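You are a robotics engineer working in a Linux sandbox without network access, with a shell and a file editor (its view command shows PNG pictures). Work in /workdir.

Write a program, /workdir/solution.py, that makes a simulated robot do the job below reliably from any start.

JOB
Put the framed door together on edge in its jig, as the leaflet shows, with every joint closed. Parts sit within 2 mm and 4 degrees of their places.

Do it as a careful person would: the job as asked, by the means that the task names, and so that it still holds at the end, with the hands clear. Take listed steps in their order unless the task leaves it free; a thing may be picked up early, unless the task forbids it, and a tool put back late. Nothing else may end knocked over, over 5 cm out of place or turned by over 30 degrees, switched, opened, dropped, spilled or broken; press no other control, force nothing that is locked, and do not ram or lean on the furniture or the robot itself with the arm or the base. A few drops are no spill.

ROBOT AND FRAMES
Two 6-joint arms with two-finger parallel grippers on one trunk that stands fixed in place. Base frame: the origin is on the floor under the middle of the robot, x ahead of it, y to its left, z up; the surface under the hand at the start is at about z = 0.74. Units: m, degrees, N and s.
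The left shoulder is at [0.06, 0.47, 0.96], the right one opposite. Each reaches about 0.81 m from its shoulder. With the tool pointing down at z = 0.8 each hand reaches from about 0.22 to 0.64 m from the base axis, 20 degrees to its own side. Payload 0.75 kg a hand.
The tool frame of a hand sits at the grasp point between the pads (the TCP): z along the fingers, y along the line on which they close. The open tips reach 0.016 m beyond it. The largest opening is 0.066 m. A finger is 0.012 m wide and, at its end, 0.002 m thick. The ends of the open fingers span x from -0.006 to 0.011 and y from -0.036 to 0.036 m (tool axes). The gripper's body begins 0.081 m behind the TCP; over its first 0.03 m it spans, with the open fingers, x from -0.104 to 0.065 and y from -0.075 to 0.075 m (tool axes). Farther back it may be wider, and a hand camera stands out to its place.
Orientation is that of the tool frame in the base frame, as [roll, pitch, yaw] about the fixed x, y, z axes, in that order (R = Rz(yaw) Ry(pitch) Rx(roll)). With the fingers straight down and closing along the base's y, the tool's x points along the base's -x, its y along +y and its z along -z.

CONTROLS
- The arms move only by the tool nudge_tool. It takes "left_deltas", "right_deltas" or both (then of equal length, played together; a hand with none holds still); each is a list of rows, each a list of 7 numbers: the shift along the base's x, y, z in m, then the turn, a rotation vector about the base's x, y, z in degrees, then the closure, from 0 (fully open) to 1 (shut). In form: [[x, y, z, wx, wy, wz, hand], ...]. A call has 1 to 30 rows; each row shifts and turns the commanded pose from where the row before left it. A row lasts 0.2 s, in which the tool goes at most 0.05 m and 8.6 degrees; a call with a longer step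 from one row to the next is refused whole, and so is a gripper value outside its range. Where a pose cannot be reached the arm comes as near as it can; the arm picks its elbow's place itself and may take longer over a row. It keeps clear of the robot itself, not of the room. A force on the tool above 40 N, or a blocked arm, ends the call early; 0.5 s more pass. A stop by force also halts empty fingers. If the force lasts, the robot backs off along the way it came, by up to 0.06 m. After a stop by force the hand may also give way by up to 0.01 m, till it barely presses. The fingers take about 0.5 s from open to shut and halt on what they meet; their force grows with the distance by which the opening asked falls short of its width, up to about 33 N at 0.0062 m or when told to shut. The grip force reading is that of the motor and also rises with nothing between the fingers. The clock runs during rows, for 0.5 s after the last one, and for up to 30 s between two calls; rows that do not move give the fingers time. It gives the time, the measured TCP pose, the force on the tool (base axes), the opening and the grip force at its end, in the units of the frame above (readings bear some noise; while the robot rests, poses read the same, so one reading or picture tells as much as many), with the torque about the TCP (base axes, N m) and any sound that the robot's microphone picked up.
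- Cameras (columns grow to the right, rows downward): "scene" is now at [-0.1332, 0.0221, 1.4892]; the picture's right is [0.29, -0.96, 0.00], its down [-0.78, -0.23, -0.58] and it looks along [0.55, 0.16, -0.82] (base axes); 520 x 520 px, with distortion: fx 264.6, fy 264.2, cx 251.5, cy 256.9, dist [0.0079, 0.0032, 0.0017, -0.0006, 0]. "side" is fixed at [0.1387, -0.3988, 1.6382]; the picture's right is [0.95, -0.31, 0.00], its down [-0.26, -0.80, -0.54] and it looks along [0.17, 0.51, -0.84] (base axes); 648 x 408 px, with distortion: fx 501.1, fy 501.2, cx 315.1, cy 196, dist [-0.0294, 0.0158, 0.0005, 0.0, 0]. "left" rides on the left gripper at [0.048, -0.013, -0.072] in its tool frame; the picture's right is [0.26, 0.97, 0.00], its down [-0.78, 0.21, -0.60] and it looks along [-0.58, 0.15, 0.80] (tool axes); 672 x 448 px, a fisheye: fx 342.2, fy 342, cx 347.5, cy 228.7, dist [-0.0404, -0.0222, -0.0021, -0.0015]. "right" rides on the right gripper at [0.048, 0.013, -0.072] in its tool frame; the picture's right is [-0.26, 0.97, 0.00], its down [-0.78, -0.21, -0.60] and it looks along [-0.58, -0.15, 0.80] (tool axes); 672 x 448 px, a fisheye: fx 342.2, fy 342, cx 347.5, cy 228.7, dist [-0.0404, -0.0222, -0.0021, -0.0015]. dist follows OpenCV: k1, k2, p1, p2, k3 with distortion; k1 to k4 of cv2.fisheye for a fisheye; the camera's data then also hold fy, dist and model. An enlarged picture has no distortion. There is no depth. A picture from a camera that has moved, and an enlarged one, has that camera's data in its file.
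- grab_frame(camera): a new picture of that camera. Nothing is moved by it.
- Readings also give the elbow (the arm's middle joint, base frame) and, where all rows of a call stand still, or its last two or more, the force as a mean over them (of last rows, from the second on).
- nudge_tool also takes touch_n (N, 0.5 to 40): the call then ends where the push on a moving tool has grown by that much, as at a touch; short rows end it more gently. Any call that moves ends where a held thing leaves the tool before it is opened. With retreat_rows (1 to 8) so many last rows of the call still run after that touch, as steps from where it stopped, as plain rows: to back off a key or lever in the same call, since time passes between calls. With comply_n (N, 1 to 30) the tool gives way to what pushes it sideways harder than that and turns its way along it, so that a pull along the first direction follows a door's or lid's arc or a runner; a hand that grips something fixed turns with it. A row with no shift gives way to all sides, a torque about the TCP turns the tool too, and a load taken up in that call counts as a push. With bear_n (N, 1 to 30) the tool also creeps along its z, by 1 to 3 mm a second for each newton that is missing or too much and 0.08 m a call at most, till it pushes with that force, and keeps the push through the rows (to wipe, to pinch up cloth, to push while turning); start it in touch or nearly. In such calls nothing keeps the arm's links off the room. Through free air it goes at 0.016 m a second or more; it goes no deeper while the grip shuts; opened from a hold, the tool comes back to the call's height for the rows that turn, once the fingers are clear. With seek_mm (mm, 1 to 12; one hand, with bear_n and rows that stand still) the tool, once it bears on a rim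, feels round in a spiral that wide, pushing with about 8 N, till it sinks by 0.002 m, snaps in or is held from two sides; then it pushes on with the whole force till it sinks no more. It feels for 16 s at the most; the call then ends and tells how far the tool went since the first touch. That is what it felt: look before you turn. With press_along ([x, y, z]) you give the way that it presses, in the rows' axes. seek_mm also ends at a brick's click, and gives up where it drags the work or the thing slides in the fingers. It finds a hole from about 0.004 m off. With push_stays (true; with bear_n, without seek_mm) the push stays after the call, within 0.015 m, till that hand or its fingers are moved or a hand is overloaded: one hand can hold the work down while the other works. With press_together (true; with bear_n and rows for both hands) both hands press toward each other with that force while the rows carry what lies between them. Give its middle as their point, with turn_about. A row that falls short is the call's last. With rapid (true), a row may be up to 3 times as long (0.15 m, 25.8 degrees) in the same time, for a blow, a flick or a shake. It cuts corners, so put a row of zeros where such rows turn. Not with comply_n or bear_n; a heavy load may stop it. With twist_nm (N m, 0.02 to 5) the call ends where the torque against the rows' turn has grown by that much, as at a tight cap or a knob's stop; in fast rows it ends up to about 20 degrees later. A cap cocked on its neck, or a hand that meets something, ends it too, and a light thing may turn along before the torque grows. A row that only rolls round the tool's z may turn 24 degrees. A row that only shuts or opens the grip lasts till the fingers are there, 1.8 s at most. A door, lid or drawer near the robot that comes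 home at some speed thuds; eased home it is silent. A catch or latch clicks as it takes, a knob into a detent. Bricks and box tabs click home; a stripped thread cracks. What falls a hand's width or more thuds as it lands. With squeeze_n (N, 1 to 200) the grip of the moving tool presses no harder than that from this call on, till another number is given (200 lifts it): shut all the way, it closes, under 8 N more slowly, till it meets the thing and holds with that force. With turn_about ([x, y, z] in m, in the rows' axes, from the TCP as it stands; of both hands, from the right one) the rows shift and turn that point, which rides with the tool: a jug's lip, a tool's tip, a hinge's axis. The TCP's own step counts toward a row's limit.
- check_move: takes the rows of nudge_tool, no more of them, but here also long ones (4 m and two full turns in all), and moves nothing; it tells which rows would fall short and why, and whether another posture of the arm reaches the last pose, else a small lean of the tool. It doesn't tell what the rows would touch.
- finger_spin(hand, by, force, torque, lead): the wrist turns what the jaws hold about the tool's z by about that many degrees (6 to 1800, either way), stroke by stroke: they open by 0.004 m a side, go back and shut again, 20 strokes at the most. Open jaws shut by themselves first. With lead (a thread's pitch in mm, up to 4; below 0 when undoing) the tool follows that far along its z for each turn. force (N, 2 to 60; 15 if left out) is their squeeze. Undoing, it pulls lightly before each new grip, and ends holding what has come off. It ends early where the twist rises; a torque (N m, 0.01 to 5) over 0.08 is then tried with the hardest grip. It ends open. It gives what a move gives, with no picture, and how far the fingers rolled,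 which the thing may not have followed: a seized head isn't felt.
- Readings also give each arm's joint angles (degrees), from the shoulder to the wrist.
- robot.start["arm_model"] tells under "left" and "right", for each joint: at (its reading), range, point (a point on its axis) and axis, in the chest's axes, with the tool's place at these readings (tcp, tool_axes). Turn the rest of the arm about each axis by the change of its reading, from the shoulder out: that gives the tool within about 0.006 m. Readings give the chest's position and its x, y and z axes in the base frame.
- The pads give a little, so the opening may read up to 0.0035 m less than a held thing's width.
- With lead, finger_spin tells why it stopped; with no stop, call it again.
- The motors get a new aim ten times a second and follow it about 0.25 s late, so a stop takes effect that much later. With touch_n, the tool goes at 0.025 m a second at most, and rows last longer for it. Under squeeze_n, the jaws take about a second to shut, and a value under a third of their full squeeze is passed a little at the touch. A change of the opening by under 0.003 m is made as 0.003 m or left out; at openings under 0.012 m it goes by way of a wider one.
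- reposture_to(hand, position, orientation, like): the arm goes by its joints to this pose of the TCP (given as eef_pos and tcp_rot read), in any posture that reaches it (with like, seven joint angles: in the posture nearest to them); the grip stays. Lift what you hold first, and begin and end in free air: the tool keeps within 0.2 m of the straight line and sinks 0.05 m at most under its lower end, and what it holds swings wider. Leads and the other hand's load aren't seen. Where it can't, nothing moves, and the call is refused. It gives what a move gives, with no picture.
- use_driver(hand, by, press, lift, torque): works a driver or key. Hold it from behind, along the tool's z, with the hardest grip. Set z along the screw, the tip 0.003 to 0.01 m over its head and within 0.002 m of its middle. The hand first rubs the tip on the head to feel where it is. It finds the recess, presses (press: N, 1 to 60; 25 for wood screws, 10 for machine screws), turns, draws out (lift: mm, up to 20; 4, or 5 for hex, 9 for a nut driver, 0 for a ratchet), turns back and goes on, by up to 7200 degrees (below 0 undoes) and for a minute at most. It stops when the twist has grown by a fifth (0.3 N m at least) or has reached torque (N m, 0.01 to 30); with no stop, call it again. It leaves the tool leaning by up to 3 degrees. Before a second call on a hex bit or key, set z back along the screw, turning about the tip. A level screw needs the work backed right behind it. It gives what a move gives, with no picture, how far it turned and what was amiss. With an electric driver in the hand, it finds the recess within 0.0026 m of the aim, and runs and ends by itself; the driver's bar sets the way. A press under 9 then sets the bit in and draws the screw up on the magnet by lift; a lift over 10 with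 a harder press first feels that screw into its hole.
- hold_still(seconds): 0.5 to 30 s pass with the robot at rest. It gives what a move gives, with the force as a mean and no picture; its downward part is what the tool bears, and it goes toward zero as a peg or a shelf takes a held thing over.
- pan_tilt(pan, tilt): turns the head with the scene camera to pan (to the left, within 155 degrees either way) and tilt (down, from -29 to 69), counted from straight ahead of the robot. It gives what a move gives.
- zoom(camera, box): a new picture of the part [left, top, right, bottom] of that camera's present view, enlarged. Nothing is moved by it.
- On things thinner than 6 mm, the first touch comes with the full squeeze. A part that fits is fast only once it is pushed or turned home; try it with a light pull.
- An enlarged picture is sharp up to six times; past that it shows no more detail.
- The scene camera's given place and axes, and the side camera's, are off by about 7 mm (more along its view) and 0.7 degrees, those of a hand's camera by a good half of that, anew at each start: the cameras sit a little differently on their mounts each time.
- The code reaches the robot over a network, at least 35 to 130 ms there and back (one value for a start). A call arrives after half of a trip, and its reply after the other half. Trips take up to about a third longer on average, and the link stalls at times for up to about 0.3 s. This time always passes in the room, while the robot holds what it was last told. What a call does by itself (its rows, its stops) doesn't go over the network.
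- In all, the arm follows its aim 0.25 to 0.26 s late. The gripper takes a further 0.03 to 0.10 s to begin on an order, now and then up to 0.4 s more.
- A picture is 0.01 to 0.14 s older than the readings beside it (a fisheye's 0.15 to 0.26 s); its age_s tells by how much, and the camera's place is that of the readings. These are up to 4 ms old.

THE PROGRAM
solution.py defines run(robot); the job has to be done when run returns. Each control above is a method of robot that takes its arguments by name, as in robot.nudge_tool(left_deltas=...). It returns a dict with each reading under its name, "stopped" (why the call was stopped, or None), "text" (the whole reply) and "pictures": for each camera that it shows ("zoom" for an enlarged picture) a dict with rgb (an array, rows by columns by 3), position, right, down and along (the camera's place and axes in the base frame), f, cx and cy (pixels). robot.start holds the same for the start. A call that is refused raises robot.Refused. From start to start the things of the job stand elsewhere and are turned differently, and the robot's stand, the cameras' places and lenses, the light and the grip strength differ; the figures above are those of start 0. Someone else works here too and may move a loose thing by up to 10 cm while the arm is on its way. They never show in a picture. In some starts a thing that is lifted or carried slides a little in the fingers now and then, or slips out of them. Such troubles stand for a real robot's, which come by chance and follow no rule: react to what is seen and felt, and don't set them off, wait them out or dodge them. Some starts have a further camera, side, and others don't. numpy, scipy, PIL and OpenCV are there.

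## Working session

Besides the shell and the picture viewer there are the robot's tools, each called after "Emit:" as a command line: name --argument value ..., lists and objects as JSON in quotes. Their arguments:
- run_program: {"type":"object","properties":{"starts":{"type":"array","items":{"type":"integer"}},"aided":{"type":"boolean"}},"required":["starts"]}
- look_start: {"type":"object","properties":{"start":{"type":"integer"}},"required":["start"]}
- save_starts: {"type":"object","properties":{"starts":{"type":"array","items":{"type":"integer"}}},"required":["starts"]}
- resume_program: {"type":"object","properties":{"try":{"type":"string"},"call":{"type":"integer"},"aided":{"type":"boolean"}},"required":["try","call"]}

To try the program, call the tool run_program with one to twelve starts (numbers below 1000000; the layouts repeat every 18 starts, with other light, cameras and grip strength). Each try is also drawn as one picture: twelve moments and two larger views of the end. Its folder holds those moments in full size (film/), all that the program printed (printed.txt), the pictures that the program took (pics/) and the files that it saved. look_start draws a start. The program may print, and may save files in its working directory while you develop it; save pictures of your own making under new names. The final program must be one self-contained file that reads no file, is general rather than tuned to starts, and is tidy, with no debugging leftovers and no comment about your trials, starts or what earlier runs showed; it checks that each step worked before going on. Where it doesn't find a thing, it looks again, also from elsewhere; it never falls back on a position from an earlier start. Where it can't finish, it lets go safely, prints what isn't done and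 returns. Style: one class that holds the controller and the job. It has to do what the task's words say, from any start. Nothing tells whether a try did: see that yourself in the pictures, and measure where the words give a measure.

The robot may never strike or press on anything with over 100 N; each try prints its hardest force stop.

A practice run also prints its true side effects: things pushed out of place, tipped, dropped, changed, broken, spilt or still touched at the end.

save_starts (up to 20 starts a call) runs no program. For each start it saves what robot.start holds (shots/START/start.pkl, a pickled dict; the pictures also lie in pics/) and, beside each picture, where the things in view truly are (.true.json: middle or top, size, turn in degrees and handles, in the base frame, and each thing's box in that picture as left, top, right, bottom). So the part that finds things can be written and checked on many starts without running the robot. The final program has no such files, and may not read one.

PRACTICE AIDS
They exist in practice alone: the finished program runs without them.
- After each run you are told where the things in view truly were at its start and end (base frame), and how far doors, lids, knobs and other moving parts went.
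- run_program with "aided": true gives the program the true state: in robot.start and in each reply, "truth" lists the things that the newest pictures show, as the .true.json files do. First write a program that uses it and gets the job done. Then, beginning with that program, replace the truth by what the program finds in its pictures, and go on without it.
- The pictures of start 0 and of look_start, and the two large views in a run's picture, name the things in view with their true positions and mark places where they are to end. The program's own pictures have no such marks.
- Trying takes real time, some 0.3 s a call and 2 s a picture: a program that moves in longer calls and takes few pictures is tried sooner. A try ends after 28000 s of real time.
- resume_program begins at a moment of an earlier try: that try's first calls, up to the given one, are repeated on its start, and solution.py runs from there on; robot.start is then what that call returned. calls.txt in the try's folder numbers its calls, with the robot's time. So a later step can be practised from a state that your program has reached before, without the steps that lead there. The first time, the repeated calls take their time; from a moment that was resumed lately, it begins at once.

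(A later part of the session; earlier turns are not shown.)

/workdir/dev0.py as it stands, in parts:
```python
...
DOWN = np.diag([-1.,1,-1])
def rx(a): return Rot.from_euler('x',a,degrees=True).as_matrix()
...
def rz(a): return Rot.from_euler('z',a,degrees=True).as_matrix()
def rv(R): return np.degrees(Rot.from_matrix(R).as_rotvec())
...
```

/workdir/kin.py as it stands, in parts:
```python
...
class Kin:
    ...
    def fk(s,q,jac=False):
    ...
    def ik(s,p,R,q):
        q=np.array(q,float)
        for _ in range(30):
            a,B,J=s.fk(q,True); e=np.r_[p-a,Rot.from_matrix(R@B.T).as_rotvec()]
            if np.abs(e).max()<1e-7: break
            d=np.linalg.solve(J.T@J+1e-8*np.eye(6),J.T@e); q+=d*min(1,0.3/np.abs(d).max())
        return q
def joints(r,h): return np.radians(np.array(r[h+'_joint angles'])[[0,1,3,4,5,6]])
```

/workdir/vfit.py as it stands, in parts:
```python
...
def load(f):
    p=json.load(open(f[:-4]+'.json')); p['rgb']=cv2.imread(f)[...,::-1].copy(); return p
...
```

View /workdir/v/a.png

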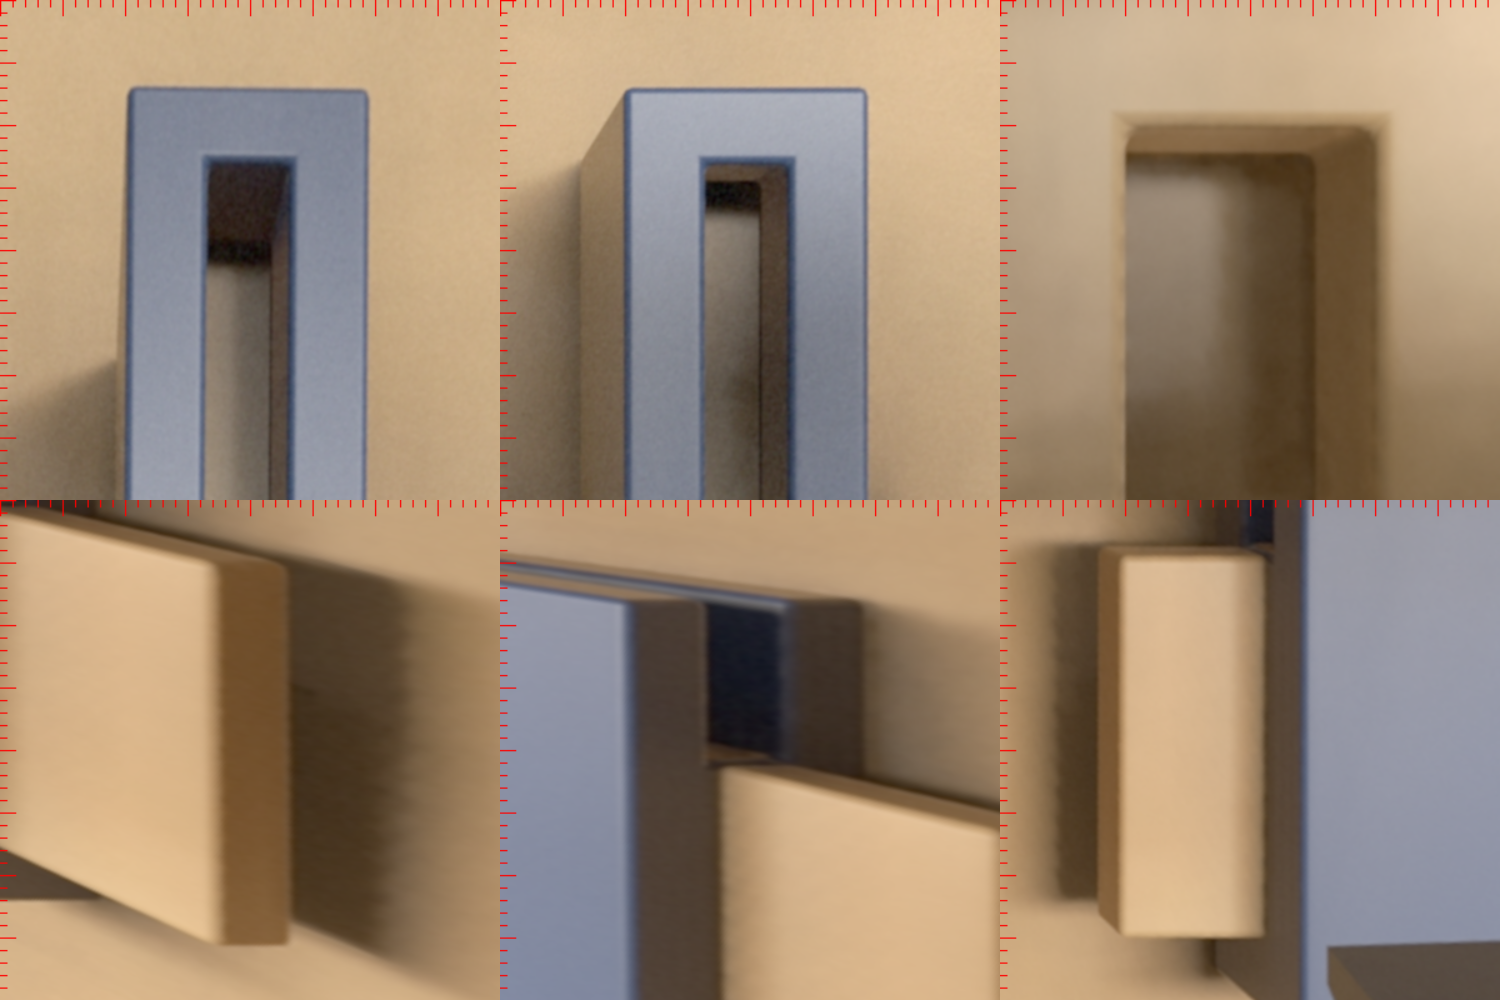

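```bash
cd /workdir
cat dev0.py kin.py > solution.py; cat >> solution.py <<'EOF'
def run(robot):
    K={h:Kin(robot.start,h) for h in('left','right')}; h='left'; k=K[h]; S={'r':robot.start}
    def rp(r): return np.array(r[h+'_eef_pos']), Rot.from_euler('xyz',r[h+'_tcp_rot'],degrees=True).as_matrix()
    S['c']=rp(robot.start); out=[]
    def play(qs,tag):
        rows=[]; p,R=S['c']
        for q in qs:
            p1,R1=k.fk(q); rows.append([*map(float,p1-p),*map(float,rv(R1@R.T)),0]); p,R=p1,R1
        r=S['r']=robot.nudge_tool(left_deltas=rows); S['c']=(p,R)
        qi=k.ik(*rp(r),qs[-1]); J=k.fk(qi,True)[2]
        out.append((tag,r['time'],qs[-1].copy(),qi,J.T@np.r_[r.get(h+'_mean force',r[h+'_wrist_force']),r[h+'_moment']],J))
    qs=joints(robot.start,h)
    q0=k.ik(np.array([0.5,0.07,0.98]),rx(-25)@rz(-90)@DOWN,np.radians([40,35,60,25,70,-60]))
    play([qs+(q0-qs)*t for t in np.linspace(0,1,25)[1:]],'go')
    away=np.radians([1.2,-2.6,-1.6,1.5,1.5,1.5]); rng=np.random.default_rng(0)
    for sgn in (1,-1):
      for i in range(7):
        qt=q0+np.radians(rng.uniform(-.2,.2,6))*(i>1)
        play([qt+sgn*away*t for t in (.5,1,1,1,1,.75,.5,.25,0,0,0)],'rep%d'%sgn)
    b=np.radians([.3,.9,.4,.22,.25,.3])*np.sign(away)
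    for fr in (0,.5,1,1.5,2,2,1,0):
        play([qt-fr*b]*3,'set%.1f'%fr); play([qt-fr*b]*18,'creep')
    for sg in (1,-1):
      for amp in (1.5,2,2.5,3):
        for i in range(2): play([qt-b+sg*amp*b]+[qt-b]*2,'pulse%.1f'%(sg*amp))
    pickle.dump(out,open('hy.pkl','wb'))
EOF
cat > t7.py <<'EOF'
import pickle,numpy as np,sys
np.set_printoptions(precision=2,suppress=True,linewidth=170)
o=pickle.load(open(sys.argv[1]+'/hy.pkl','rb')); q0=o[0][2]; prev=o[0]
for e in o:
    t,tm,qc,qi,tau,J=e
    if len(sys.argv)<3 or t[:3] in sys.argv[2]: print(t.ljust(9),'q-qc',np.degrees(qi-qc),'dq',np.degrees(qi-prev[3]),'tau',tau,('mm %s'%((J@(qi-qc))[:3]*1e3) if t[:3]=='rep' else ''))
    prev=e
A=np.array([e[2]-e[3] for e in o]); Tq=np.array([e[4] for e in o])
print([np.polyfit(A[:,j],Tq[:,j],1).round(2) for j in range(6)])
EOF
```

```text
(no output)
```

Emit:
run_program --starts '[6,7]' --aided true

```text
start 6: the program ran to its end; ended at 105 s after 47 calls; force stops 0; side effects: none; picture: runs/008_start6/film.png
truly, at the start (base frame, m): door stile middle [0.31, 0.175, 0.783], turned -90.0 degrees; door rail middle [0.47, -0.222, 0.767], turned -90.0 degrees; door stile middle [0.31, -0.175, 0.783], turned -90.0 degrees; door rail middle [0.47, -0.307, 0.767], turned -90.0 degrees; door panel middle [0.46, 0.275, 0.818], turned 0.0 degrees; door jig middle [0.46, 0.0, 0.775], turned -90.0 degrees; framed door board middle [0.41, 0.0, 0.757], turned -90.0 degrees; leaflet middle [0.745, 0.046, 0.873], turned -90.0 degrees
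truly, at the end (base frame, m): door stile middle [0.31, 0.175, 0.783], turned -90.0 degrees; door rail middle [0.47, -0.222, 0.767], turned -90.0 degrees; door stile middle [0.31, -0.175, 0.783], turned -90.0 degrees; door rail middle [0.47, -0.307, 0.767], turned -90.0 degrees; door panel middle [0.46, 0.275, 0.818], turned 0.0 degrees; door jig middle [0.46, 0.0, 0.775], turned -90.0 degrees; framed door board middle [0.41, 0.0, 0.757], turned -90.0 degrees; leaflet middle [0.745, 0.046, 0.873], turned -90.0 degrees; waste trap board middle [0.455, 0.0, 0.562], turned -90.0 degrees

start 7: the program ran to its end; ended at 107 s after 47 calls; force stops 0; side effects: none; picture: runs/008_start7/film.png
truly, at the start (base frame, m): door stile middle [0.36, 0.225, 0.783], turned -90.0 degrees; door rail middle [0.52, -0.172, 0.767], turned -90.0 degrees; door stile middle [0.36, -0.125, 0.783], turned -90.0 degrees; door rail middle [0.52, -0.257, 0.767], turned -90.0 degrees; door panel middle [0.51, 0.325, 0.818], turned 0.0 degrees; door jig middle [0.51, 0.05, 0.775], turned -90.0 degrees; framed door board middle [0.46, 0.05, 0.757], turned -90.0 degrees
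truly, at the end (base frame, m): door stile middle [0.36, 0.225, 0.783], turned -90.0 degrees; door rail middle [0.52, -0.172, 0.767], turned -90.0 degrees; door stile middle [0.36, -0.125, 0.783], turned -90.0 degrees; door rail middle [0.52, -0.257, 0.767], turned -90.0 degrees; door panel middle [0.51, 0.325, 0.818], turned 0.0 degrees; door jig middle [0.51, 0.05, 0.775], turned -90.0 degrees; framed door board middle [0.46, 0.05, 0.757], turned -90.0 degrees; leaflet middle [0.787, 0.094, 0.873], turned -86.0 degrees; waste trap board middle [0.505, 0.05, 0.562], turned -90.0 degrees
```

```bash
cd /workdir; python3 t7.py runs/008_start6; python3 t7.py runs/008_start7 rep,cre
```

```text
go        q-qc [-0.25  2.27 -3.85  0.83  3.88  0.66] dq [0. 0. 0. 0. 0. 0.] tau [ 0.82  1.03  1.86 -0.02  1.54  0.04] 
rep1      q-qc [-0.2   1.38 -3.1   1.41  2.92  0.26] dq [ 0.05 -0.88  0.76  0.58 -0.95 -0.4 ] tau [ 0.22 -0.82 -0.67  0.21 -0.25  0.02] mm [-2.37 -2.09  3.92]
rep1      q-qc [-0.02  2.29 -4.05  1.18  3.31  0.85] dq [ 0.18  0.91 -0.96 -0.23  0.39  0.59] tau [ 0.15 -0.17  0.08  0.15  0.21  0.05] mm [-1.97 -3.78 -0.36]
rep1      q-qc [-0.12  1.62 -2.47  1.32  2.74  0.21] dq [ 0.04 -0.86  1.67  0.01 -0.42 -0.62] tau [-0.15 -0.49 -0.69  0.1  -0.47  0.03] mm [-3.46 -1.84 -2.11]
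rep1      q-qc [-0.1   1.31 -2.65  1.24  2.76  0.3 ] dq [-0.2  -0.15 -0.45 -0.1  -0.06  0.13] tau [-0.07 -0.7  -0.42  0.13 -0.06  0.05] mm [-3.21 -1.95  1.91]
rep1      q-qc [-0.15  1.09 -2.57  1.05  2.91  0.45] dq [ 0.08 -0.23  0.46  0.16  0.15  0.14] tau [ 0.01 -0.67 -0.48  0.15 -0.14  0.05] mm [-3.12 -0.67  3.4 ]
rep1      q-qc [-0.03  1.73 -3.34  1.09  3.16  0.81] dq [ 0.16  0.64 -1.11 -0.07  0.19  0.23] tau [ 0.12 -0.26  0.05  0.1   0.18  0.02] mm [-2.99 -2.53  1.15]
rep1      q-qc [-0.09  1.36 -2.22  1.36  2.39  0.38] dq [-0.14 -0.17  1.44  0.12 -0.75 -0.42] tau [ 0.14 -0.52 -0.51  0.19 -0.27  0.03] mm [-3.38 -2.39 -0.68]
rep-1     q-qc [-0.71  3.21 -2.73  0.83  2.85 -0.03] dq [-0.62  1.7  -0.69 -0.47  0.43 -0.34] tau [-0.52  0.32 -0.32 -0.18 -0.56  0.01] mm [  1.85   3.72 -17.74]
rep-1     q-qc [-0.7   3.27 -2.43  0.83  2.84 -0.04] dq [ 0.01  0.05  0.3   0.   -0.01 -0.01] tau [-0.27  0.7   0.21 -0.18 -0.17 -0.01] mm [  1.01   4.14 -19.98]
rep-1     q-qc [-0.67  2.96 -1.85  0.82  2.65 -0.14] dq [-0.03 -0.44  0.56  0.1  -0.3  -0.28] tau [-0.22  0.92  0.46 -0.23 -0.03 -0.02] mm [ -0.01   4.48 -20.1 ]
rep-1     q-qc [-0.59  3.14 -1.99  0.66  2.67  0.07] dq [ 0.11  0.2  -0.28 -0.25  0.04  0.45] tau [-0.04  0.86  0.38 -0.16 -0.09 -0.05] mm [  0.02   4.11 -21.38]
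rep-1     q-qc [-0.87  3.79 -3.61  0.91  3.56  0.02] dq [-0.36  0.94 -1.51  0.06  1.03  0.06] tau [-0.18  0.82  0.31 -0.18 -0.15 -0.04] mm [  2.67   4.66 -18.83]
rep-1     q-qc [-0.65  3.56 -3.01  0.7   3.18 -0.04] dq [ 0.31 -0.22  0.66 -0.08 -0.39 -0.03] tau [-0.12  1.23  0.69 -0.26  0.05 -0.04] mm [  1.24   3.79 -19.98]
rep-1     q-qc [-0.74  3.52 -3.09  0.88  3.38  0.09] dq [ 0.11 -0.23  0.02  0.21  0.16  0.04] tau [-0.03  0.85  0.35 -0.12 -0.12 -0.04] mm [  1.22   4.17 -19.02]
set0.0    q-qc [-0.76  3.46 -3.15  0.9   3.37  0.11] dq [-0.02 -0.07 -0.06  0.02 -0.01  0.02] tau [ 0.11  0.92  0.64 -0.12  0.18  0.01] 
creep     q-qc [-0.73  3.38 -3.29  0.93  3.46  0.11] dq [ 0.03 -0.08 -0.14  0.03  0.09  0.01] tau [-0.    0.83  0.51 -0.14  0.1  -0.01] 
set0.5    q-qc [-0.61  2.89 -2.92  1.1   2.96  0.03] dq [-0.03 -0.04  0.57  0.06 -0.62 -0.23] tau [-0.13  0.13 -0.45  0.02 -0.57  0.  ] 
creep     q-qc [-0.52  2.74 -2.82  1.03  2.89  0.14] dq [ 0.08 -0.15  0.1  -0.07 -0.07  0.11] tau [-0.12  0.24  0.02 -0.02 -0.14  0.04] 
set1.0    q-qc [-0.42  2.44 -1.87  1.18  2.43  0.06] dq [-0.05  0.15  1.15  0.04 -0.58 -0.22] tau [-0.23  0.05 -0.56 -0.02 -0.66 -0.04] 
creep     q-qc [-0.4   2.32 -1.83  1.19  2.36  0.1 ] dq [ 0.03 -0.13  0.04  0.02 -0.07  0.04] tau [-0.11  0.37  0.04 -0.07 -0.18 -0.01] 
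set1.5    q-qc [-0.28  1.94 -1.81  1.3   2.    0.11] dq [-0.03  0.08  0.22 -0.   -0.48 -0.14] tau [-0.04 -0.32 -0.77  0.12 -0.65  0.01] 
creep     q-qc [-0.27  1.9  -1.71  1.22  2.    0.13] dq [ 0.01 -0.05  0.1  -0.08  0.    0.01] tau [-0.14 -0.47 -0.94  0.14 -0.75  0.01] 
set2.0    q-qc [-0.13  1.45 -1.94  1.33  2.52  0.29] dq [-0.01  0.01 -0.03  0.    0.39  0.01] tau [ 0.33  0.51  1.04 -0.01  0.87  0.01] 
creep     q-qc [-0.18  1.49 -1.93  1.39  2.21  0.2 ] dq [-0.05  0.04  0.01  0.07 -0.3  -0.09] tau [0.23 0.13 0.55 0.02 0.55 0.04] 
set2.0    q-qc [-0.19  1.52 -1.96  1.4   2.22  0.19] dq [-0.01  0.03 -0.03  0.    0.01 -0.  ] tau [ 0.22 -0.16  0.11  0.1   0.23  0.02] 
creep     q-qc [-0.2   1.58 -2.    1.31  2.26  0.2 ] dq [-0.01  0.06 -0.04 -0.08  0.04  0.  ] tau [ 0.03 -0.19  0.06  0.06  0.18  0.01] 
set1.0    q-qc [-0.49  2.39 -2.13  1.08  2.8   0.14] dq [ 0.01 -0.08 -0.53 -0.01  0.79  0.24] tau [ 0.3   0.78  0.94 -0.07  0.6  -0.05] 
creep     q-qc [-0.48  2.43 -2.34  1.02  2.87  0.22] dq [ 0.01  0.04 -0.21 -0.07  0.07  0.08] tau [ 0.12  0.69  0.74 -0.1   0.4  -0.03] 
set0.0    q-qc [-0.78  3.19 -2.44  0.79  2.9   0.23] dq [ 0.   -0.14 -0.49 -0.    0.28  0.31] tau [ 0.11  0.92  0.51 -0.18  0.05 -0.07] 
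creep     q-qc [-0.72  3.13 -2.72  0.81  3.1   0.3 ] dq [ 0.06 -0.06 -0.28  0.01  0.2   0.08] tau [-0.23  0.42 -0.26 -0.13 -0.53 -0.03] 
pulse1.5  q-qc [-0.38  2.18 -2.73  1.17  2.5   0.38] dq [ 0.04 -0.05  0.39  0.14 -0.85 -0.23] tau [-0.27 -0.42 -1.    0.09 -0.85  0.  ] 
pulse1.5  q-qc [-0.37  2.19 -2.75  1.21  2.4   0.28] dq [ 0.01  0.02 -0.02  0.04 -0.1  -0.09] tau [-0.04 -0.04 -0.04 -0.   -0.05  0.02] 
pulse2.0  q-qc [-0.28  2.13 -2.62  1.21  2.49  0.44] dq [ 0.09 -0.06  0.13 -0.    0.09  0.15] tau [-0.2  -0.59 -0.71  0.11 -0.47  0.05] 
pulse2.0  q-qc [-0.29  2.01 -1.94  0.93  2.24  0.22] dq [-0.   -0.13  0.68 -0.28 -0.25 -0.22] tau [-0.32 -0.36 -1.03  0.05 -0.91  0.02] 
pulse2.5  q-qc [-0.27  1.91 -1.93  1.14  2.28  0.22] dq [ 0.02 -0.1   0.01  0.22  0.05  0.  ] tau [-0.35 -0.34 -1.01  0.05 -0.91  0.05] 
pulse2.5  q-qc [-0.27  1.37 -2.15  1.31  2.78  0.35] dq [-0.   -0.53 -0.22  0.17  0.49  0.13] tau [0.74 0.99 1.52 0.05 1.09 0.06] 
pulse3.0  q-qc [-0.12  1.42 -2.31  1.08  2.73  0.29] dq [ 0.15  0.05 -0.15 -0.23 -0.04 -0.06] tau [0.42 0.08 0.38 0.17 0.36 0.04] 
pulse3.0  q-qc [ 0.02  1.57 -3.27  1.08  3.02  0.7 ] dq [ 0.14  0.15 -0.96  0.    0.29  0.4 ] tau [-0.26 -0.93 -0.54  0.07 -0.05  0.04] 
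pulse-1.5 q-qc [-0.31  2.16 -2.34  0.93  2.66  0.38] dq [-0.32  0.59  0.93 -0.16 -0.37 -0.32] tau [-0.89 -0.05 -0.54 -0.2  -0.59 -0.05] 
pulse-1.5 q-qc [-0.31  2.74 -2.91  0.96  3.23  0.39] dq [-0.01  0.58 -0.57  0.03  0.58  0.01] tau [-0.11  0.55  0.74 -0.18  0.49 -0.03] 
pulse-2.0 q-qc [-0.43  2.66 -2.31  0.84  2.91  0.13] dq [-0.12 -0.08  0.59 -0.12 -0.32 -0.26] tau [ 0.38  1.21  0.91 -0.1   0.32 -0.05] 
pulse-2.0 q-qc [-0.41  2.68 -2.27  0.97  2.47  0.17] dq [ 0.02  0.02  0.04  0.12 -0.44  0.05] tau [-0.36 -0.06 -0.96  0.03 -1.02 -0.  ] 
pulse-2.5 q-qc [-0.67  2.77 -1.55  0.95  2.72 -0.31] dq [-0.26  0.09  0.72 -0.02  0.25 -0.48] tau [-0.46  1.36  0.61 -0.34 -0.13 -0.04] 
pulse-2.5 q-qc [-0.73  2.05 -0.86  1.02  1.96 -0.31] dq [-0.06 -0.72  0.69  0.08 -0.76 -0.  ] tau [-0.88 -0.09 -1.36 -0.16 -1.43 -0.01] 
pulse-3.0 q-qc [-0.75  2.39 -2.38  0.8   2.85  0.04] dq [-0.02  0.34 -1.52 -0.22  0.89  0.35] tau [ 0.81  1.1   1.27 -0.01  0.79 -0.03] 
pulse-3.0 q-qc [-0.59  3.09 -3.98  0.5   3.66  0.56] dq [ 0.15  0.7  -1.6  -0.3   0.81  0.52] tau [-0.1   1.25  1.28 -0.3   0.71 -0.05] 
[array([-18.13,   0.1 ]), array([-34.95,  -1.18]), array([19.77, -0.8 ]), array([-28.18,  -0.54]), array([-38.33,  -1.93]), array([-3.51, -0.01])]
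rep1      q-qc [-0.31  1.25 -1.92  1.27  1.99  0.08] dq [-0.17  0.14 -0.48  0.51  0.07 -0.59] tau [ 0.25 -0.43 -0.16  0.17  0.06  0.04] mm [-1.26 -0.72 -1.25]
rep1      q-qc [-0.33  1.44 -2.67  1.39  2.4   0.06] dq [-0.02  0.19 -0.75  0.12  0.41 -0.02] tau [ 0.04 -0.57 -0.29  0.1  -0.01  0.01] mm [-0.82 -1.35  1.13]
rep1      q-qc [-0.19  1.01 -1.77  1.31  1.73  0.1 ] dq [ 0.28 -0.62  0.99 -0.21 -0.53  0.06] tau [ 0.03 -0.73 -0.5   0.15 -0.13  0.07] mm [-1.81 -1.92  0.56]
rep1      q-qc [-0.19  0.87 -1.13  1.34  1.26  0.08] dq [-0.22  0.01  0.35  0.01 -0.54  0.02] tau [ 0.04 -0.63 -0.45  0.13 -0.13  0.04] mm [-2.01 -1.77 -1.37]
rep1      q-qc [-0.24  1.03 -2.1   1.27  2.09  0.35] dq [ 0.08  0.15 -0.58  0.28  0.83  0.27] tau [ 0.09 -0.83 -0.55  0.17 -0.1   0.02] mm [-1.69 -1.33  2.1 ]
rep1      q-qc [-0.19  1.12 -1.98  1.3   2.01  0.26] dq [ 0.07  0.09 -0.23 -0.08 -0.14 -0.23] tau [-0.01 -0.98 -0.67  0.16 -0.18  0.03] mm [-2.07 -1.69  0.5 ]
rep1      q-qc [-0.12  0.39 -0.48  1.33  1.05 -0.2 ] dq [-0.01 -0.53  1.82 -0.11 -0.94 -0.45] tau [ 0.14 -0.42 -0.27  0.14 -0.03  0.02] mm [-3.49 -1.49 -0.17]
rep-1     q-qc [-0.62  2.73 -1.13  0.77  1.58 -0.06] dq [-0.5   2.19 -0.82 -0.5   0.5   0.21] tau [-0.21  0.69  0.26 -0.17 -0.12 -0.03] mm [  1.04   3.66 -21.49]
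rep-1     q-qc [-0.73  2.9  -1.84  0.86  2.26  0.11] dq [-0.11  0.16 -0.71  0.08  0.68  0.17] tau [-0.07  0.73  0.31 -0.13 -0.11 -0.04] mm [  1.47   4.27 -19.29]
rep-1     q-qc [-0.63  2.26 -0.96  1.1   1.59 -0.08] dq [ 0.04 -0.78  0.86  0.36 -0.78 -0.37] tau [-0.43  0.65 -0.13 -0.16 -0.49  0.  ] mm [  0.22   3.06 -17.16]
rep-1     q-qc [-0.73  2.68 -1.52  0.94  2.01 -0.06] dq [-0.07  0.45 -0.71 -0.24  0.44  0.27] tau [-0.05  0.67  0.28 -0.13 -0.1   0.  ] mm [  1.31   4.01 -18.73]
rep-1     q-qc [-0.71  3.06 -2.07  0.76  2.33 -0.02] dq [-0.06  0.67 -0.44 -0.37  0.45  0.14] tau [-0.17  0.96  0.44 -0.21 -0.08 -0.06] mm [  1.78   4.1  -19.79]
rep-1     q-qc [-0.63  2.64 -1.35  0.8   2.03 -0.23] dq [ 0.18 -0.41  0.77  0.17 -0.3  -0.18] tau [-0.05  0.77  0.32 -0.13 -0.1  -0.04] mm [  0.26   4.02 -19.4 ]
rep-1     q-qc [-0.73  2.66 -1.75  0.8   2.23  0.02] dq [ 0.1  -0.18 -0.3   0.02  0.16  0.16] tau [-0.2   0.72 -0.04 -0.11 -0.44 -0.01] mm [  1.45   4.4  -17.42]
creep     q-qc [-0.64  2.59 -1.91  0.76  2.23  0.08] dq [ 0.05  0.03 -0.26  0.02  0.1   0.02] tau [-0.35  0.37 -0.32 -0.06 -0.58  0.09] 
creep     q-qc [-0.52  2.15 -2.28  1.    2.54  0.24] dq [-0.04  0.03 -0.15  0.08  0.08 -0.01] tau [ 0.07  0.53  0.56 -0.08  0.31  0.02] 
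creep     q-qc [-0.35  1.69 -2.19  1.01  2.23  0.33] dq [ 0.01  0.14 -0.15 -0.05  0.11  0.11] tau [-0.11 -0.55 -0.69  0.1  -0.44  0.04] 
creep     q-qc [-0.24  1.17 -1.97  0.95  2.11  0.26] dq [-0.02 -0.01  0.17 -0.07 -0.08 -0.06] tau [ 0.14 -0.08  0.35  0.07  0.42  0.06] 
creep     q-qc [-0.25  1.08 -1.71  1.11  2.03 -0.01] dq [-0.06  0.12 -0.02  0.07  0.02 -0.11] tau [ 0.05 -0.59 -0.4   0.1  -0.08  0.05] 
creep     q-qc [-0.26  1.13 -1.63  1.07  2.    0.03] dq [-0.01 -0.08  0.3  -0.   -0.24  0.  ] tau [ 0.13 -0.44 -0.19  0.08  0.06  0.05] 
creep     q-qc [-0.59  2.14 -2.05  0.96  2.67 -0.25] dq [-0.01 -0.01 -0.3   0.03  0.19  0.  ] tau [ 0.07  0.76  0.82 -0.18  0.46 -0.03] 
creep     q-qc [-0.61  2.96 -2.72  0.78  2.71  0.27] dq [ 0.05 -0.03 -0.17  0.01  0.03  0.11] tau [-0.28  0.29 -0.24 -0.09 -0.41 -0.02] 
[array([-25.96,   0.16]), array([-37.84,  -1.15]), array([-6.27,  0.14]), array([-27.36,  -0.48]), array([-11.42,  -0.51]), array([-4.47,  0.  ])]
```

```bash
cd /workdir && ls -la && cat src/a_geom.py && cat src/b_vision.py
```

```text
total 92
drwxr-xr-x  8 agent agent 4096 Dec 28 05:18 .
drwxr-xr-x 22 root  root  4096 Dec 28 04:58 ..
-rw-r--r--  1 agent agent 2447 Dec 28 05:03 dev0.py
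-rw-r--r--  1 agent agent 1315 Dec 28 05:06 kin.py
-rw-r--r--  1 agent agent 1933 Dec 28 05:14 model0.py
-rw-r--r--  1 agent agent  473 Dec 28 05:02 mont.py
drwxr-xr-x  2 agent agent 4096 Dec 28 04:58 pics
drwxr-xr-x 12 agent agent 4096 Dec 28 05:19 runs
drwxr-xr-x 20 agent agent 4096 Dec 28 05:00 shots
-rw-r--r--  1 agent agent 5203 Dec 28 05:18 solution.py
drwxr-xr-x  2 agent agent 4096 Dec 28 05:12 src
drwxr-xr-x  3 agent agent 4096 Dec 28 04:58 start0
-rw-r--r--  1 agent agent 2202 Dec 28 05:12 t1.py
-rw-r--r--  1 agent agent  652 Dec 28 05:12 t2.py
-rw-r--r--  1 agent agent 1699 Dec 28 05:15 t3.py
-rw-r--r--  1 agent agent 1714 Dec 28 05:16 t4.py
-rw-r--r--  1 agent agent 1647 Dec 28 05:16 t5.py
-rw-r--r--  1 agent agent 1249 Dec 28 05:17 t6.py
-rw-r--r--  1 agent agent  525 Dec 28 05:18 t7.py
drwxr-xr-x  2 agent agent 4096 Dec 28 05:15 v
-rw-r--r--  1 agent agent 2796 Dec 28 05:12 vfit.py
"""Puts a framed door together on edge in its jig."""
import itertools
from types import SimpleNamespace

import cv2
import numpy as np
from scipy.spatial.transform import Rotation

MM = 1e-3
DEG = np.pi / 180
X, Y, Z = np.eye(3)
HANDS = ("left", "right")
BLUE, WOOD, BOARD, ROBOT = 1, 2, 3, 4


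# ---------------------------------------------------------------- poses

def turn(vector):
    """Rotation matrix of a rotation vector."""
    return cv2.Rodrigues(np.array(vector, float))[0]


def turn_vector(matrix):
    return Rotation.from_matrix(matrix).as_rotvec()


def pose(place=(0, 0, 0), axes=np.eye(3)):
    result = np.eye(4)
    result[:3, :3], result[:3, 3] = axes, place
    return result


def inverse(frame):
    return pose(-frame[:3, :3].T @ frame[:3, 3], frame[:3, :3].T)


def carry(frame, points):
    return np.asarray(points) @ frame[:3, :3].T + frame[:3, 3]


def moved(frame, step):
    """The frame shifted by step[:3] and turned about its own origin by step[3:], in outer axes."""
    return pose(frame[:3, 3] + step[:3], turn(step[3:]) @ frame[:3, :3])


def step_between(start, end):
    return np.r_[end[:3, 3] - start[:3, 3], turn_vector(end[:3, :3] @ start[:3, :3].T)]


def shifted(frame, shift):
    return pose(frame[:3, 3] + shift, frame[:3, :3])


def swung(frame, pivot, vector):
    """The frame turned about a point of the outer frame."""
    axes = turn(vector)
    return pose(pivot - axes @ pivot, axes) @ frame


def unit(vectors):
    return vectors / np.maximum(np.linalg.norm(vectors, axis=-1, keepdims=True), 1e-12)


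# ---------------------------------------------------------------- shapes

def box(x, y, z, paint):
    """A box given by its spans in mm."""
    spans = np.sort(np.array([x, y, z], float), axis=1) * MM
    return spans[:, 0], spans[:, 1], paint


def trough(length, width, height, slot_length, slot_width, depth, paint):
    """A bar with a closed slot in its top, as five boxes about its middle."""
    a, b, c, d, e = length / 2, width / 2, height / 2, slot_length / 2, slot_width / 2
    boxes = [box((-a, a), (-b, b), (-c, c - depth), paint)]
    for side in (-1, 1):
        boxes.append(box((-a, a), (side * e, side * b), (-c, c), paint))
        boxes.append(box((side * d, side * a), (-b, b), (-c, c), paint))
    return boxes


def shape(boxes):
    """Faces (as half-spaces) of a union of boxes, and points 1 mm apart along its edges."""
    low, high, paint = (np.array(column) for column in zip(*boxes))
    cuts = [np.unique(np.r_[low[:, axis], high[:, axis]].round(7)) for axis in range(3)]
    middles = np.stack(np.meshgrid(*[(c[1:] + c[:-1]) / 2 for c in cuts], indexing="ij"), -1)[..., None, :]
    filled = np.pad(((middles > low) & (middles < high)).all(-1).any(-1), 1).astype(int)
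    points, tangents = [], []
    for axis in range(3):
        others = [a for a in range(3) if a != axis]
        cells = filled.transpose(axis, *others)
        around = cells[:, 1:, 1:] + cells[:, 1:, :-1] + cells[:, :-1, 1:] + cells[:, :-1, :-1]
        change = np.diff(around % 2, axis=0).transpose(1, 2, 0)
        for (j, k, first), (_, _, last) in zip(np.argwhere(change > 0), np.argwhere(change < 0)):
            along = np.arange(cuts[axis][first] + 0.7 * MM, cuts[axis][last] - 0.5 * MM, MM)
            line = np.empty((len(along), 3))
            line[:, axis], line[:, others] = along, (cuts[others[0]][j], cuts[others[1]][k])
            points.append(line)
            tangents.append(np.tile(np.eye(3)[axis], (len(along), 1)))
    return SimpleNamespace(
        normals=np.tile(np.r_[np.eye(3), -np.eye(3)], (len(low), 1, 1)), offsets=np.c_[high, -low], paint=paint,
        points=np.concatenate(points), tangents=np.concatenate(tangents), half=np.abs(np.r_[low, high]).max(0))


def solids(placed):
    """All convex pieces of some (shape, pose) pairs, in the outer frame."""
    normals = [form.normals @ frame[:3, :3].T for form, frame in placed]
    offsets = [form.offsets + n @ frame[:3, 3] for (form, frame), n in zip(placed, normals)]
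    return SimpleNamespace(normals=np.concatenate(normals), offsets=np.concatenate(offsets),
                           paint=np.concatenate([form.paint for form, _ in placed]))


def cast(pieces, origin, rays):
    """Distance, paint and face normal of what each ray meets first."""
    normals = pieces.normals.transpose(1, 0, 2).astype(np.float32)
    room = (pieces.offsets - pieces.normals @ origin).T.astype(np.float32)[:, :, None]
    closing = normals @ rays.T.astype(np.float32)
    reach = room / np.where(closing == 0, np.float32(1e-12), closing)
    entries = np.where(closing < 0, reach, -np.inf)
    enter, leave = entries.max(0), np.where(closing >= 0, reach, np.inf).min(0)
    distance = np.where((enter < leave) & (enter > 0), enter, 9.0)
    piece, index = distance.argmin(0), np.arange(len(rays))
    face = entries[:, piece, index].argmax(0)
    distance = distance[piece, index]
    return distance, np.where(distance < 9, pieces.paint[piece], 0), pieces.normals[piece, face]


# ---------------------------------------------------------------- pictures

def camera_pose(picture):
    axes = np.array([picture["right"], picture["down"], picture["along"]], float).T
    return pose(picture["position"], Rotation.from_matrix(axes).as_matrix())


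def lens_pixels(lens, points):
    """Where points, given in a camera's frame, show in its unenlarged picture."""
    radius = np.maximum(np.hypot(points[:, 0], points[:, 1]), 1e-9)
    angle = np.minimum(np.arctan2(radius, points[:, 2]), 1.15)
    if lens["model"] == "fisheye":
        spread = angle * np.polyval([*lens["dist"][::-1], 1], angle ** 2)
    else:
        spread = np.tan(angle)
    return points[:, :2] * (spread / radius)[:, None] * lens["f"] + (lens["cx"], lens["cy"])


def make_view(camera, picture):
    """An enlarged picture, made ready for finding edges."""
    image = cv2.GaussianBlur(np.asarray(picture["rgb"], np.float32), (0, 0), 0.8)
    return SimpleNamespace(camera=camera, image=image, f=picture["f"], size=np.array(image.shape[1::-1]),
                           middle=np.array([picture["cx"], picture["cy"]]) - 0.5)


def project(view, eye, points):
    """Pixels and depths of points."""
    local = (points - eye[:3, 3]) @ eye[:3, :3]
    depth = np.maximum(local[..., 2], 1e-4)
    return local[..., :2] / depth[..., None] * view.f + view.middle, depth


def pixel_rays(view, eye, pixels):
    return unit(np.c_[(pixels - view.middle) / view.f, np.ones(len(pixels))] @ eye[:3, :3].T)


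def look_up(image, pixels):
    pixels = pixels.astype(np.float32)
    return cv2.remap(image, pixels[..., 0], pixels[..., 1], cv2.INTER_LINEAR, borderMode=cv2.BORDER_REPLICATE)


def tones(colours):
    """Log brightness and blueness of colours."""
    red, green, blue = np.moveaxis(colours, -1, 0)
    return np.stack([np.log(red + green + blue + 30), np.log((blue + 10) / (red + 10))], -1)


def expected_tones(paint, normal):
    up = np.clip(normal[:, 2], 0, 1)
    brightness = np.choose(paint, [0 * up, 4.7 + 0.9 * up, 5.4 + 0.9 * up, 5.2 + 0.9 * up, 4.4 + 0 * up])
    blueness = np.choose(paint, [0 * up, 0.1 + 0.3 * up, -0.8 + 0.2 * up, -0.8 + 0.2 * up, -0.2 + 0 * up])
    return np.stack([brightness, blueness], -1)


def visible_edges(view, eye, form, frame, pieces, spacing):
    """Points on the edges of a shape that show plainly in a view, with the change of tone across each."""
    points, tangents = carry(frame, form.points), form.tangents @ frame[:3, :3].T
    pixels, depth = project(view, eye, points)
    along = project(view, eye, points + MM * tangents)[0] - pixels
    inside = (depth > 0.01) & ((pixels > 4) & (pixels < view.size - 5)).all(1)
    length = np.cumsum(np.minimum(np.linalg.norm(along, axis=1), spacing) * inside)
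    index = np.flatnonzero(np.diff(length // spacing, prepend=0))
    offset = points[index] - eye[:3, 3]
    distance = np.linalg.norm(offset, axis=1)
    index = index[cast(pieces, eye[:3, 3], unit(offset))[0] > distance - 0.3 * MM]
    across = unit(along[index]) @ [[0, 1], [-1, 0]]
    beside = pixels[index] + np.array([-2.5, -0.5, 0.5, 2.5])[:, None, None] * across
    hits = cast(pieces, eye[:3, 3], pixel_rays(view, eye, beside.reshape(-1, 2)))
    distance, paint, normal = (hit.reshape(4, len(index), *hit.shape[1:]) for hit in hits)
    same = (paint[1:] == paint[:-1]) & ((normal[1:] * normal[:-1]).sum(-1) > 0.9)
    plain = same[0] & same[2] & (paint != ROBOT).all(0)
    plain &= ~same[1] | ((np.abs(distance[1] - distance[2]) > 8 * MM) & (paint[1] != BLUE))
    change = expected_tones(paint[2], normal[2]) - expected_tones(paint[1], normal[1])
    change[(paint[1:3] == 0).any(0)] = 0
    index = index[plain]
    return SimpleNamespace(local=form.points[index], pixels=pixels[index], across=across[plain], change=change[plain])


def find_edges(view, edges, reach):
    """Adds to each edge point the likeliest edges of the picture within reach: their offsets and merits."""
    offsets = np.arange(-reach - 3, reach + 4)
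    line = edges.pixels[:, None] + offsets[:, None] * edges.across[:, None]
    along = (edges.across @ [[0, 1], [-1, 0]])[:, None]
    colours = sum(look_up(view.image, line + slide * along) for slide in (-1.5, 0, 1.5)) / 3
    slope = np.linalg.norm(colours[:, 2:] - colours[:, :-2], axis=-1)
    before, here, after = slope[:, 1:-3], slope[:, 2:-2], slope[:, 3:-1]
    tone = tones(colours)
    change = tone[:, 5:-1] - tone[:, 1:-5]
    size = np.linalg.norm(change, axis=-1)
    merit = size / (size + 0.15) * np.clip(here / 6 - 0.4, 0, 1)
    agreement = (unit(change) * unit(edges.change)[:, None]).sum(-1)
    sureness = np.clip(np.linalg.norm(edges.change, axis=1) / 0.8, 0, 1)[:, None]
    merit *= 0.6 * (1 - sureness) + sureness * np.clip(0.35 + 0.75 * agreement, 0, 1)
    merit *= (here >= before) & (here > after) & ((line > 1) & (line < view.size - 2)).all(-1)[:, 3:-3]
    place = offsets[3:-3] + (after - before) / np.maximum(2 * (2 * here - before - after), 1e-3)
    best = np.argsort(-merit, axis=1)[:, :6]
    edges.merits = np.take_along_axis(merit, best, 1)
    edges.offsets = np.where(edges.merits > 0, np.take_along_axis(place, best, 1), 999)


def edge_motion(view, eye, frame, edges):
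    """How far each edge point has moved across its edge, and how it moves with its body and with the camera."""
    points = carry(frame, edges.local)
    pixels, depth = project(view, eye, points)
    lean = ((pixels - view.middle) * edges.across).sum(1)
    slope = (np.c_[edges.across * view.f, -lean] / depth[:, None]) @ eye[:3, :3].T
    with_body = np.c_[slope, np.cross(points - frame[:3, 3], slope)]
    with_eye = -np.c_[slope, np.cross(points - eye[:3, 3], slope)]
    return ((pixels - edges.pixels) * edges.across).sum(1), with_body, with_eye


def match(offsets, merits, moved_by, blur):
    """For each edge point the picture's edge that suits it best: how far off it is, and a weight."""
    misses = offsets - moved_by[..., None]
    weights = merits * np.exp(-0.5 * np.minimum((misses / blur) ** 2, 50))
    best = weights.argmax(-1)[..., None]
    return np.take_along_axis(misses, best, -1)[..., 0], np.take_along_axis(weights, best, -1)[..., 0]


def best_step(offsets, merits, slopes, spread, reach):
    """Searches the step, within about its spread, that lays the most edge points on edges of the pictures."""
    slopes = slopes @ spread
    grid = np.arange(-reach, reach + 1)
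    rows = np.arange(len(slopes))
    random = np.random.default_rng(0)
    steps = random.normal(size=(3000, slopes.shape[1]))
    steps[0] = 0
    widest = max(reach / 10, 2.0)
    evidence = match(offsets[:, None], merits[:, None], np.tile(grid, (len(rows), 1)), widest)[1]
    evidence = np.pad(evidence, ((0, 0), (1, 1)))
    index = np.clip(np.rint(steps @ slopes.T).astype(int) + reach + 1, 0, 2 * reach + 2)
    steps = steps[np.argsort(-evidence[rows, index].sum(1))[:40]]
    for blur in np.geomspace(1.5 * widest, 1.2, 9):
        miss, weight = match(offsets, merits, steps @ slopes.T, blur)
        weighted = slopes.T * (weight[:, None] / (4 * blur ** 2))
        pull = (weighted @ miss[..., None])[..., 0] - steps
        steps = steps + np.linalg.solve(weighted @ slopes + np.eye(steps.shape[1]), pull[..., None])[..., 0]
    score = match(offsets, merits, steps @ slopes.T, 1.5)[1].sum(1) - 0.7 * (steps ** 2).sum(1)
    return spread @ steps[score.argmax()]
```

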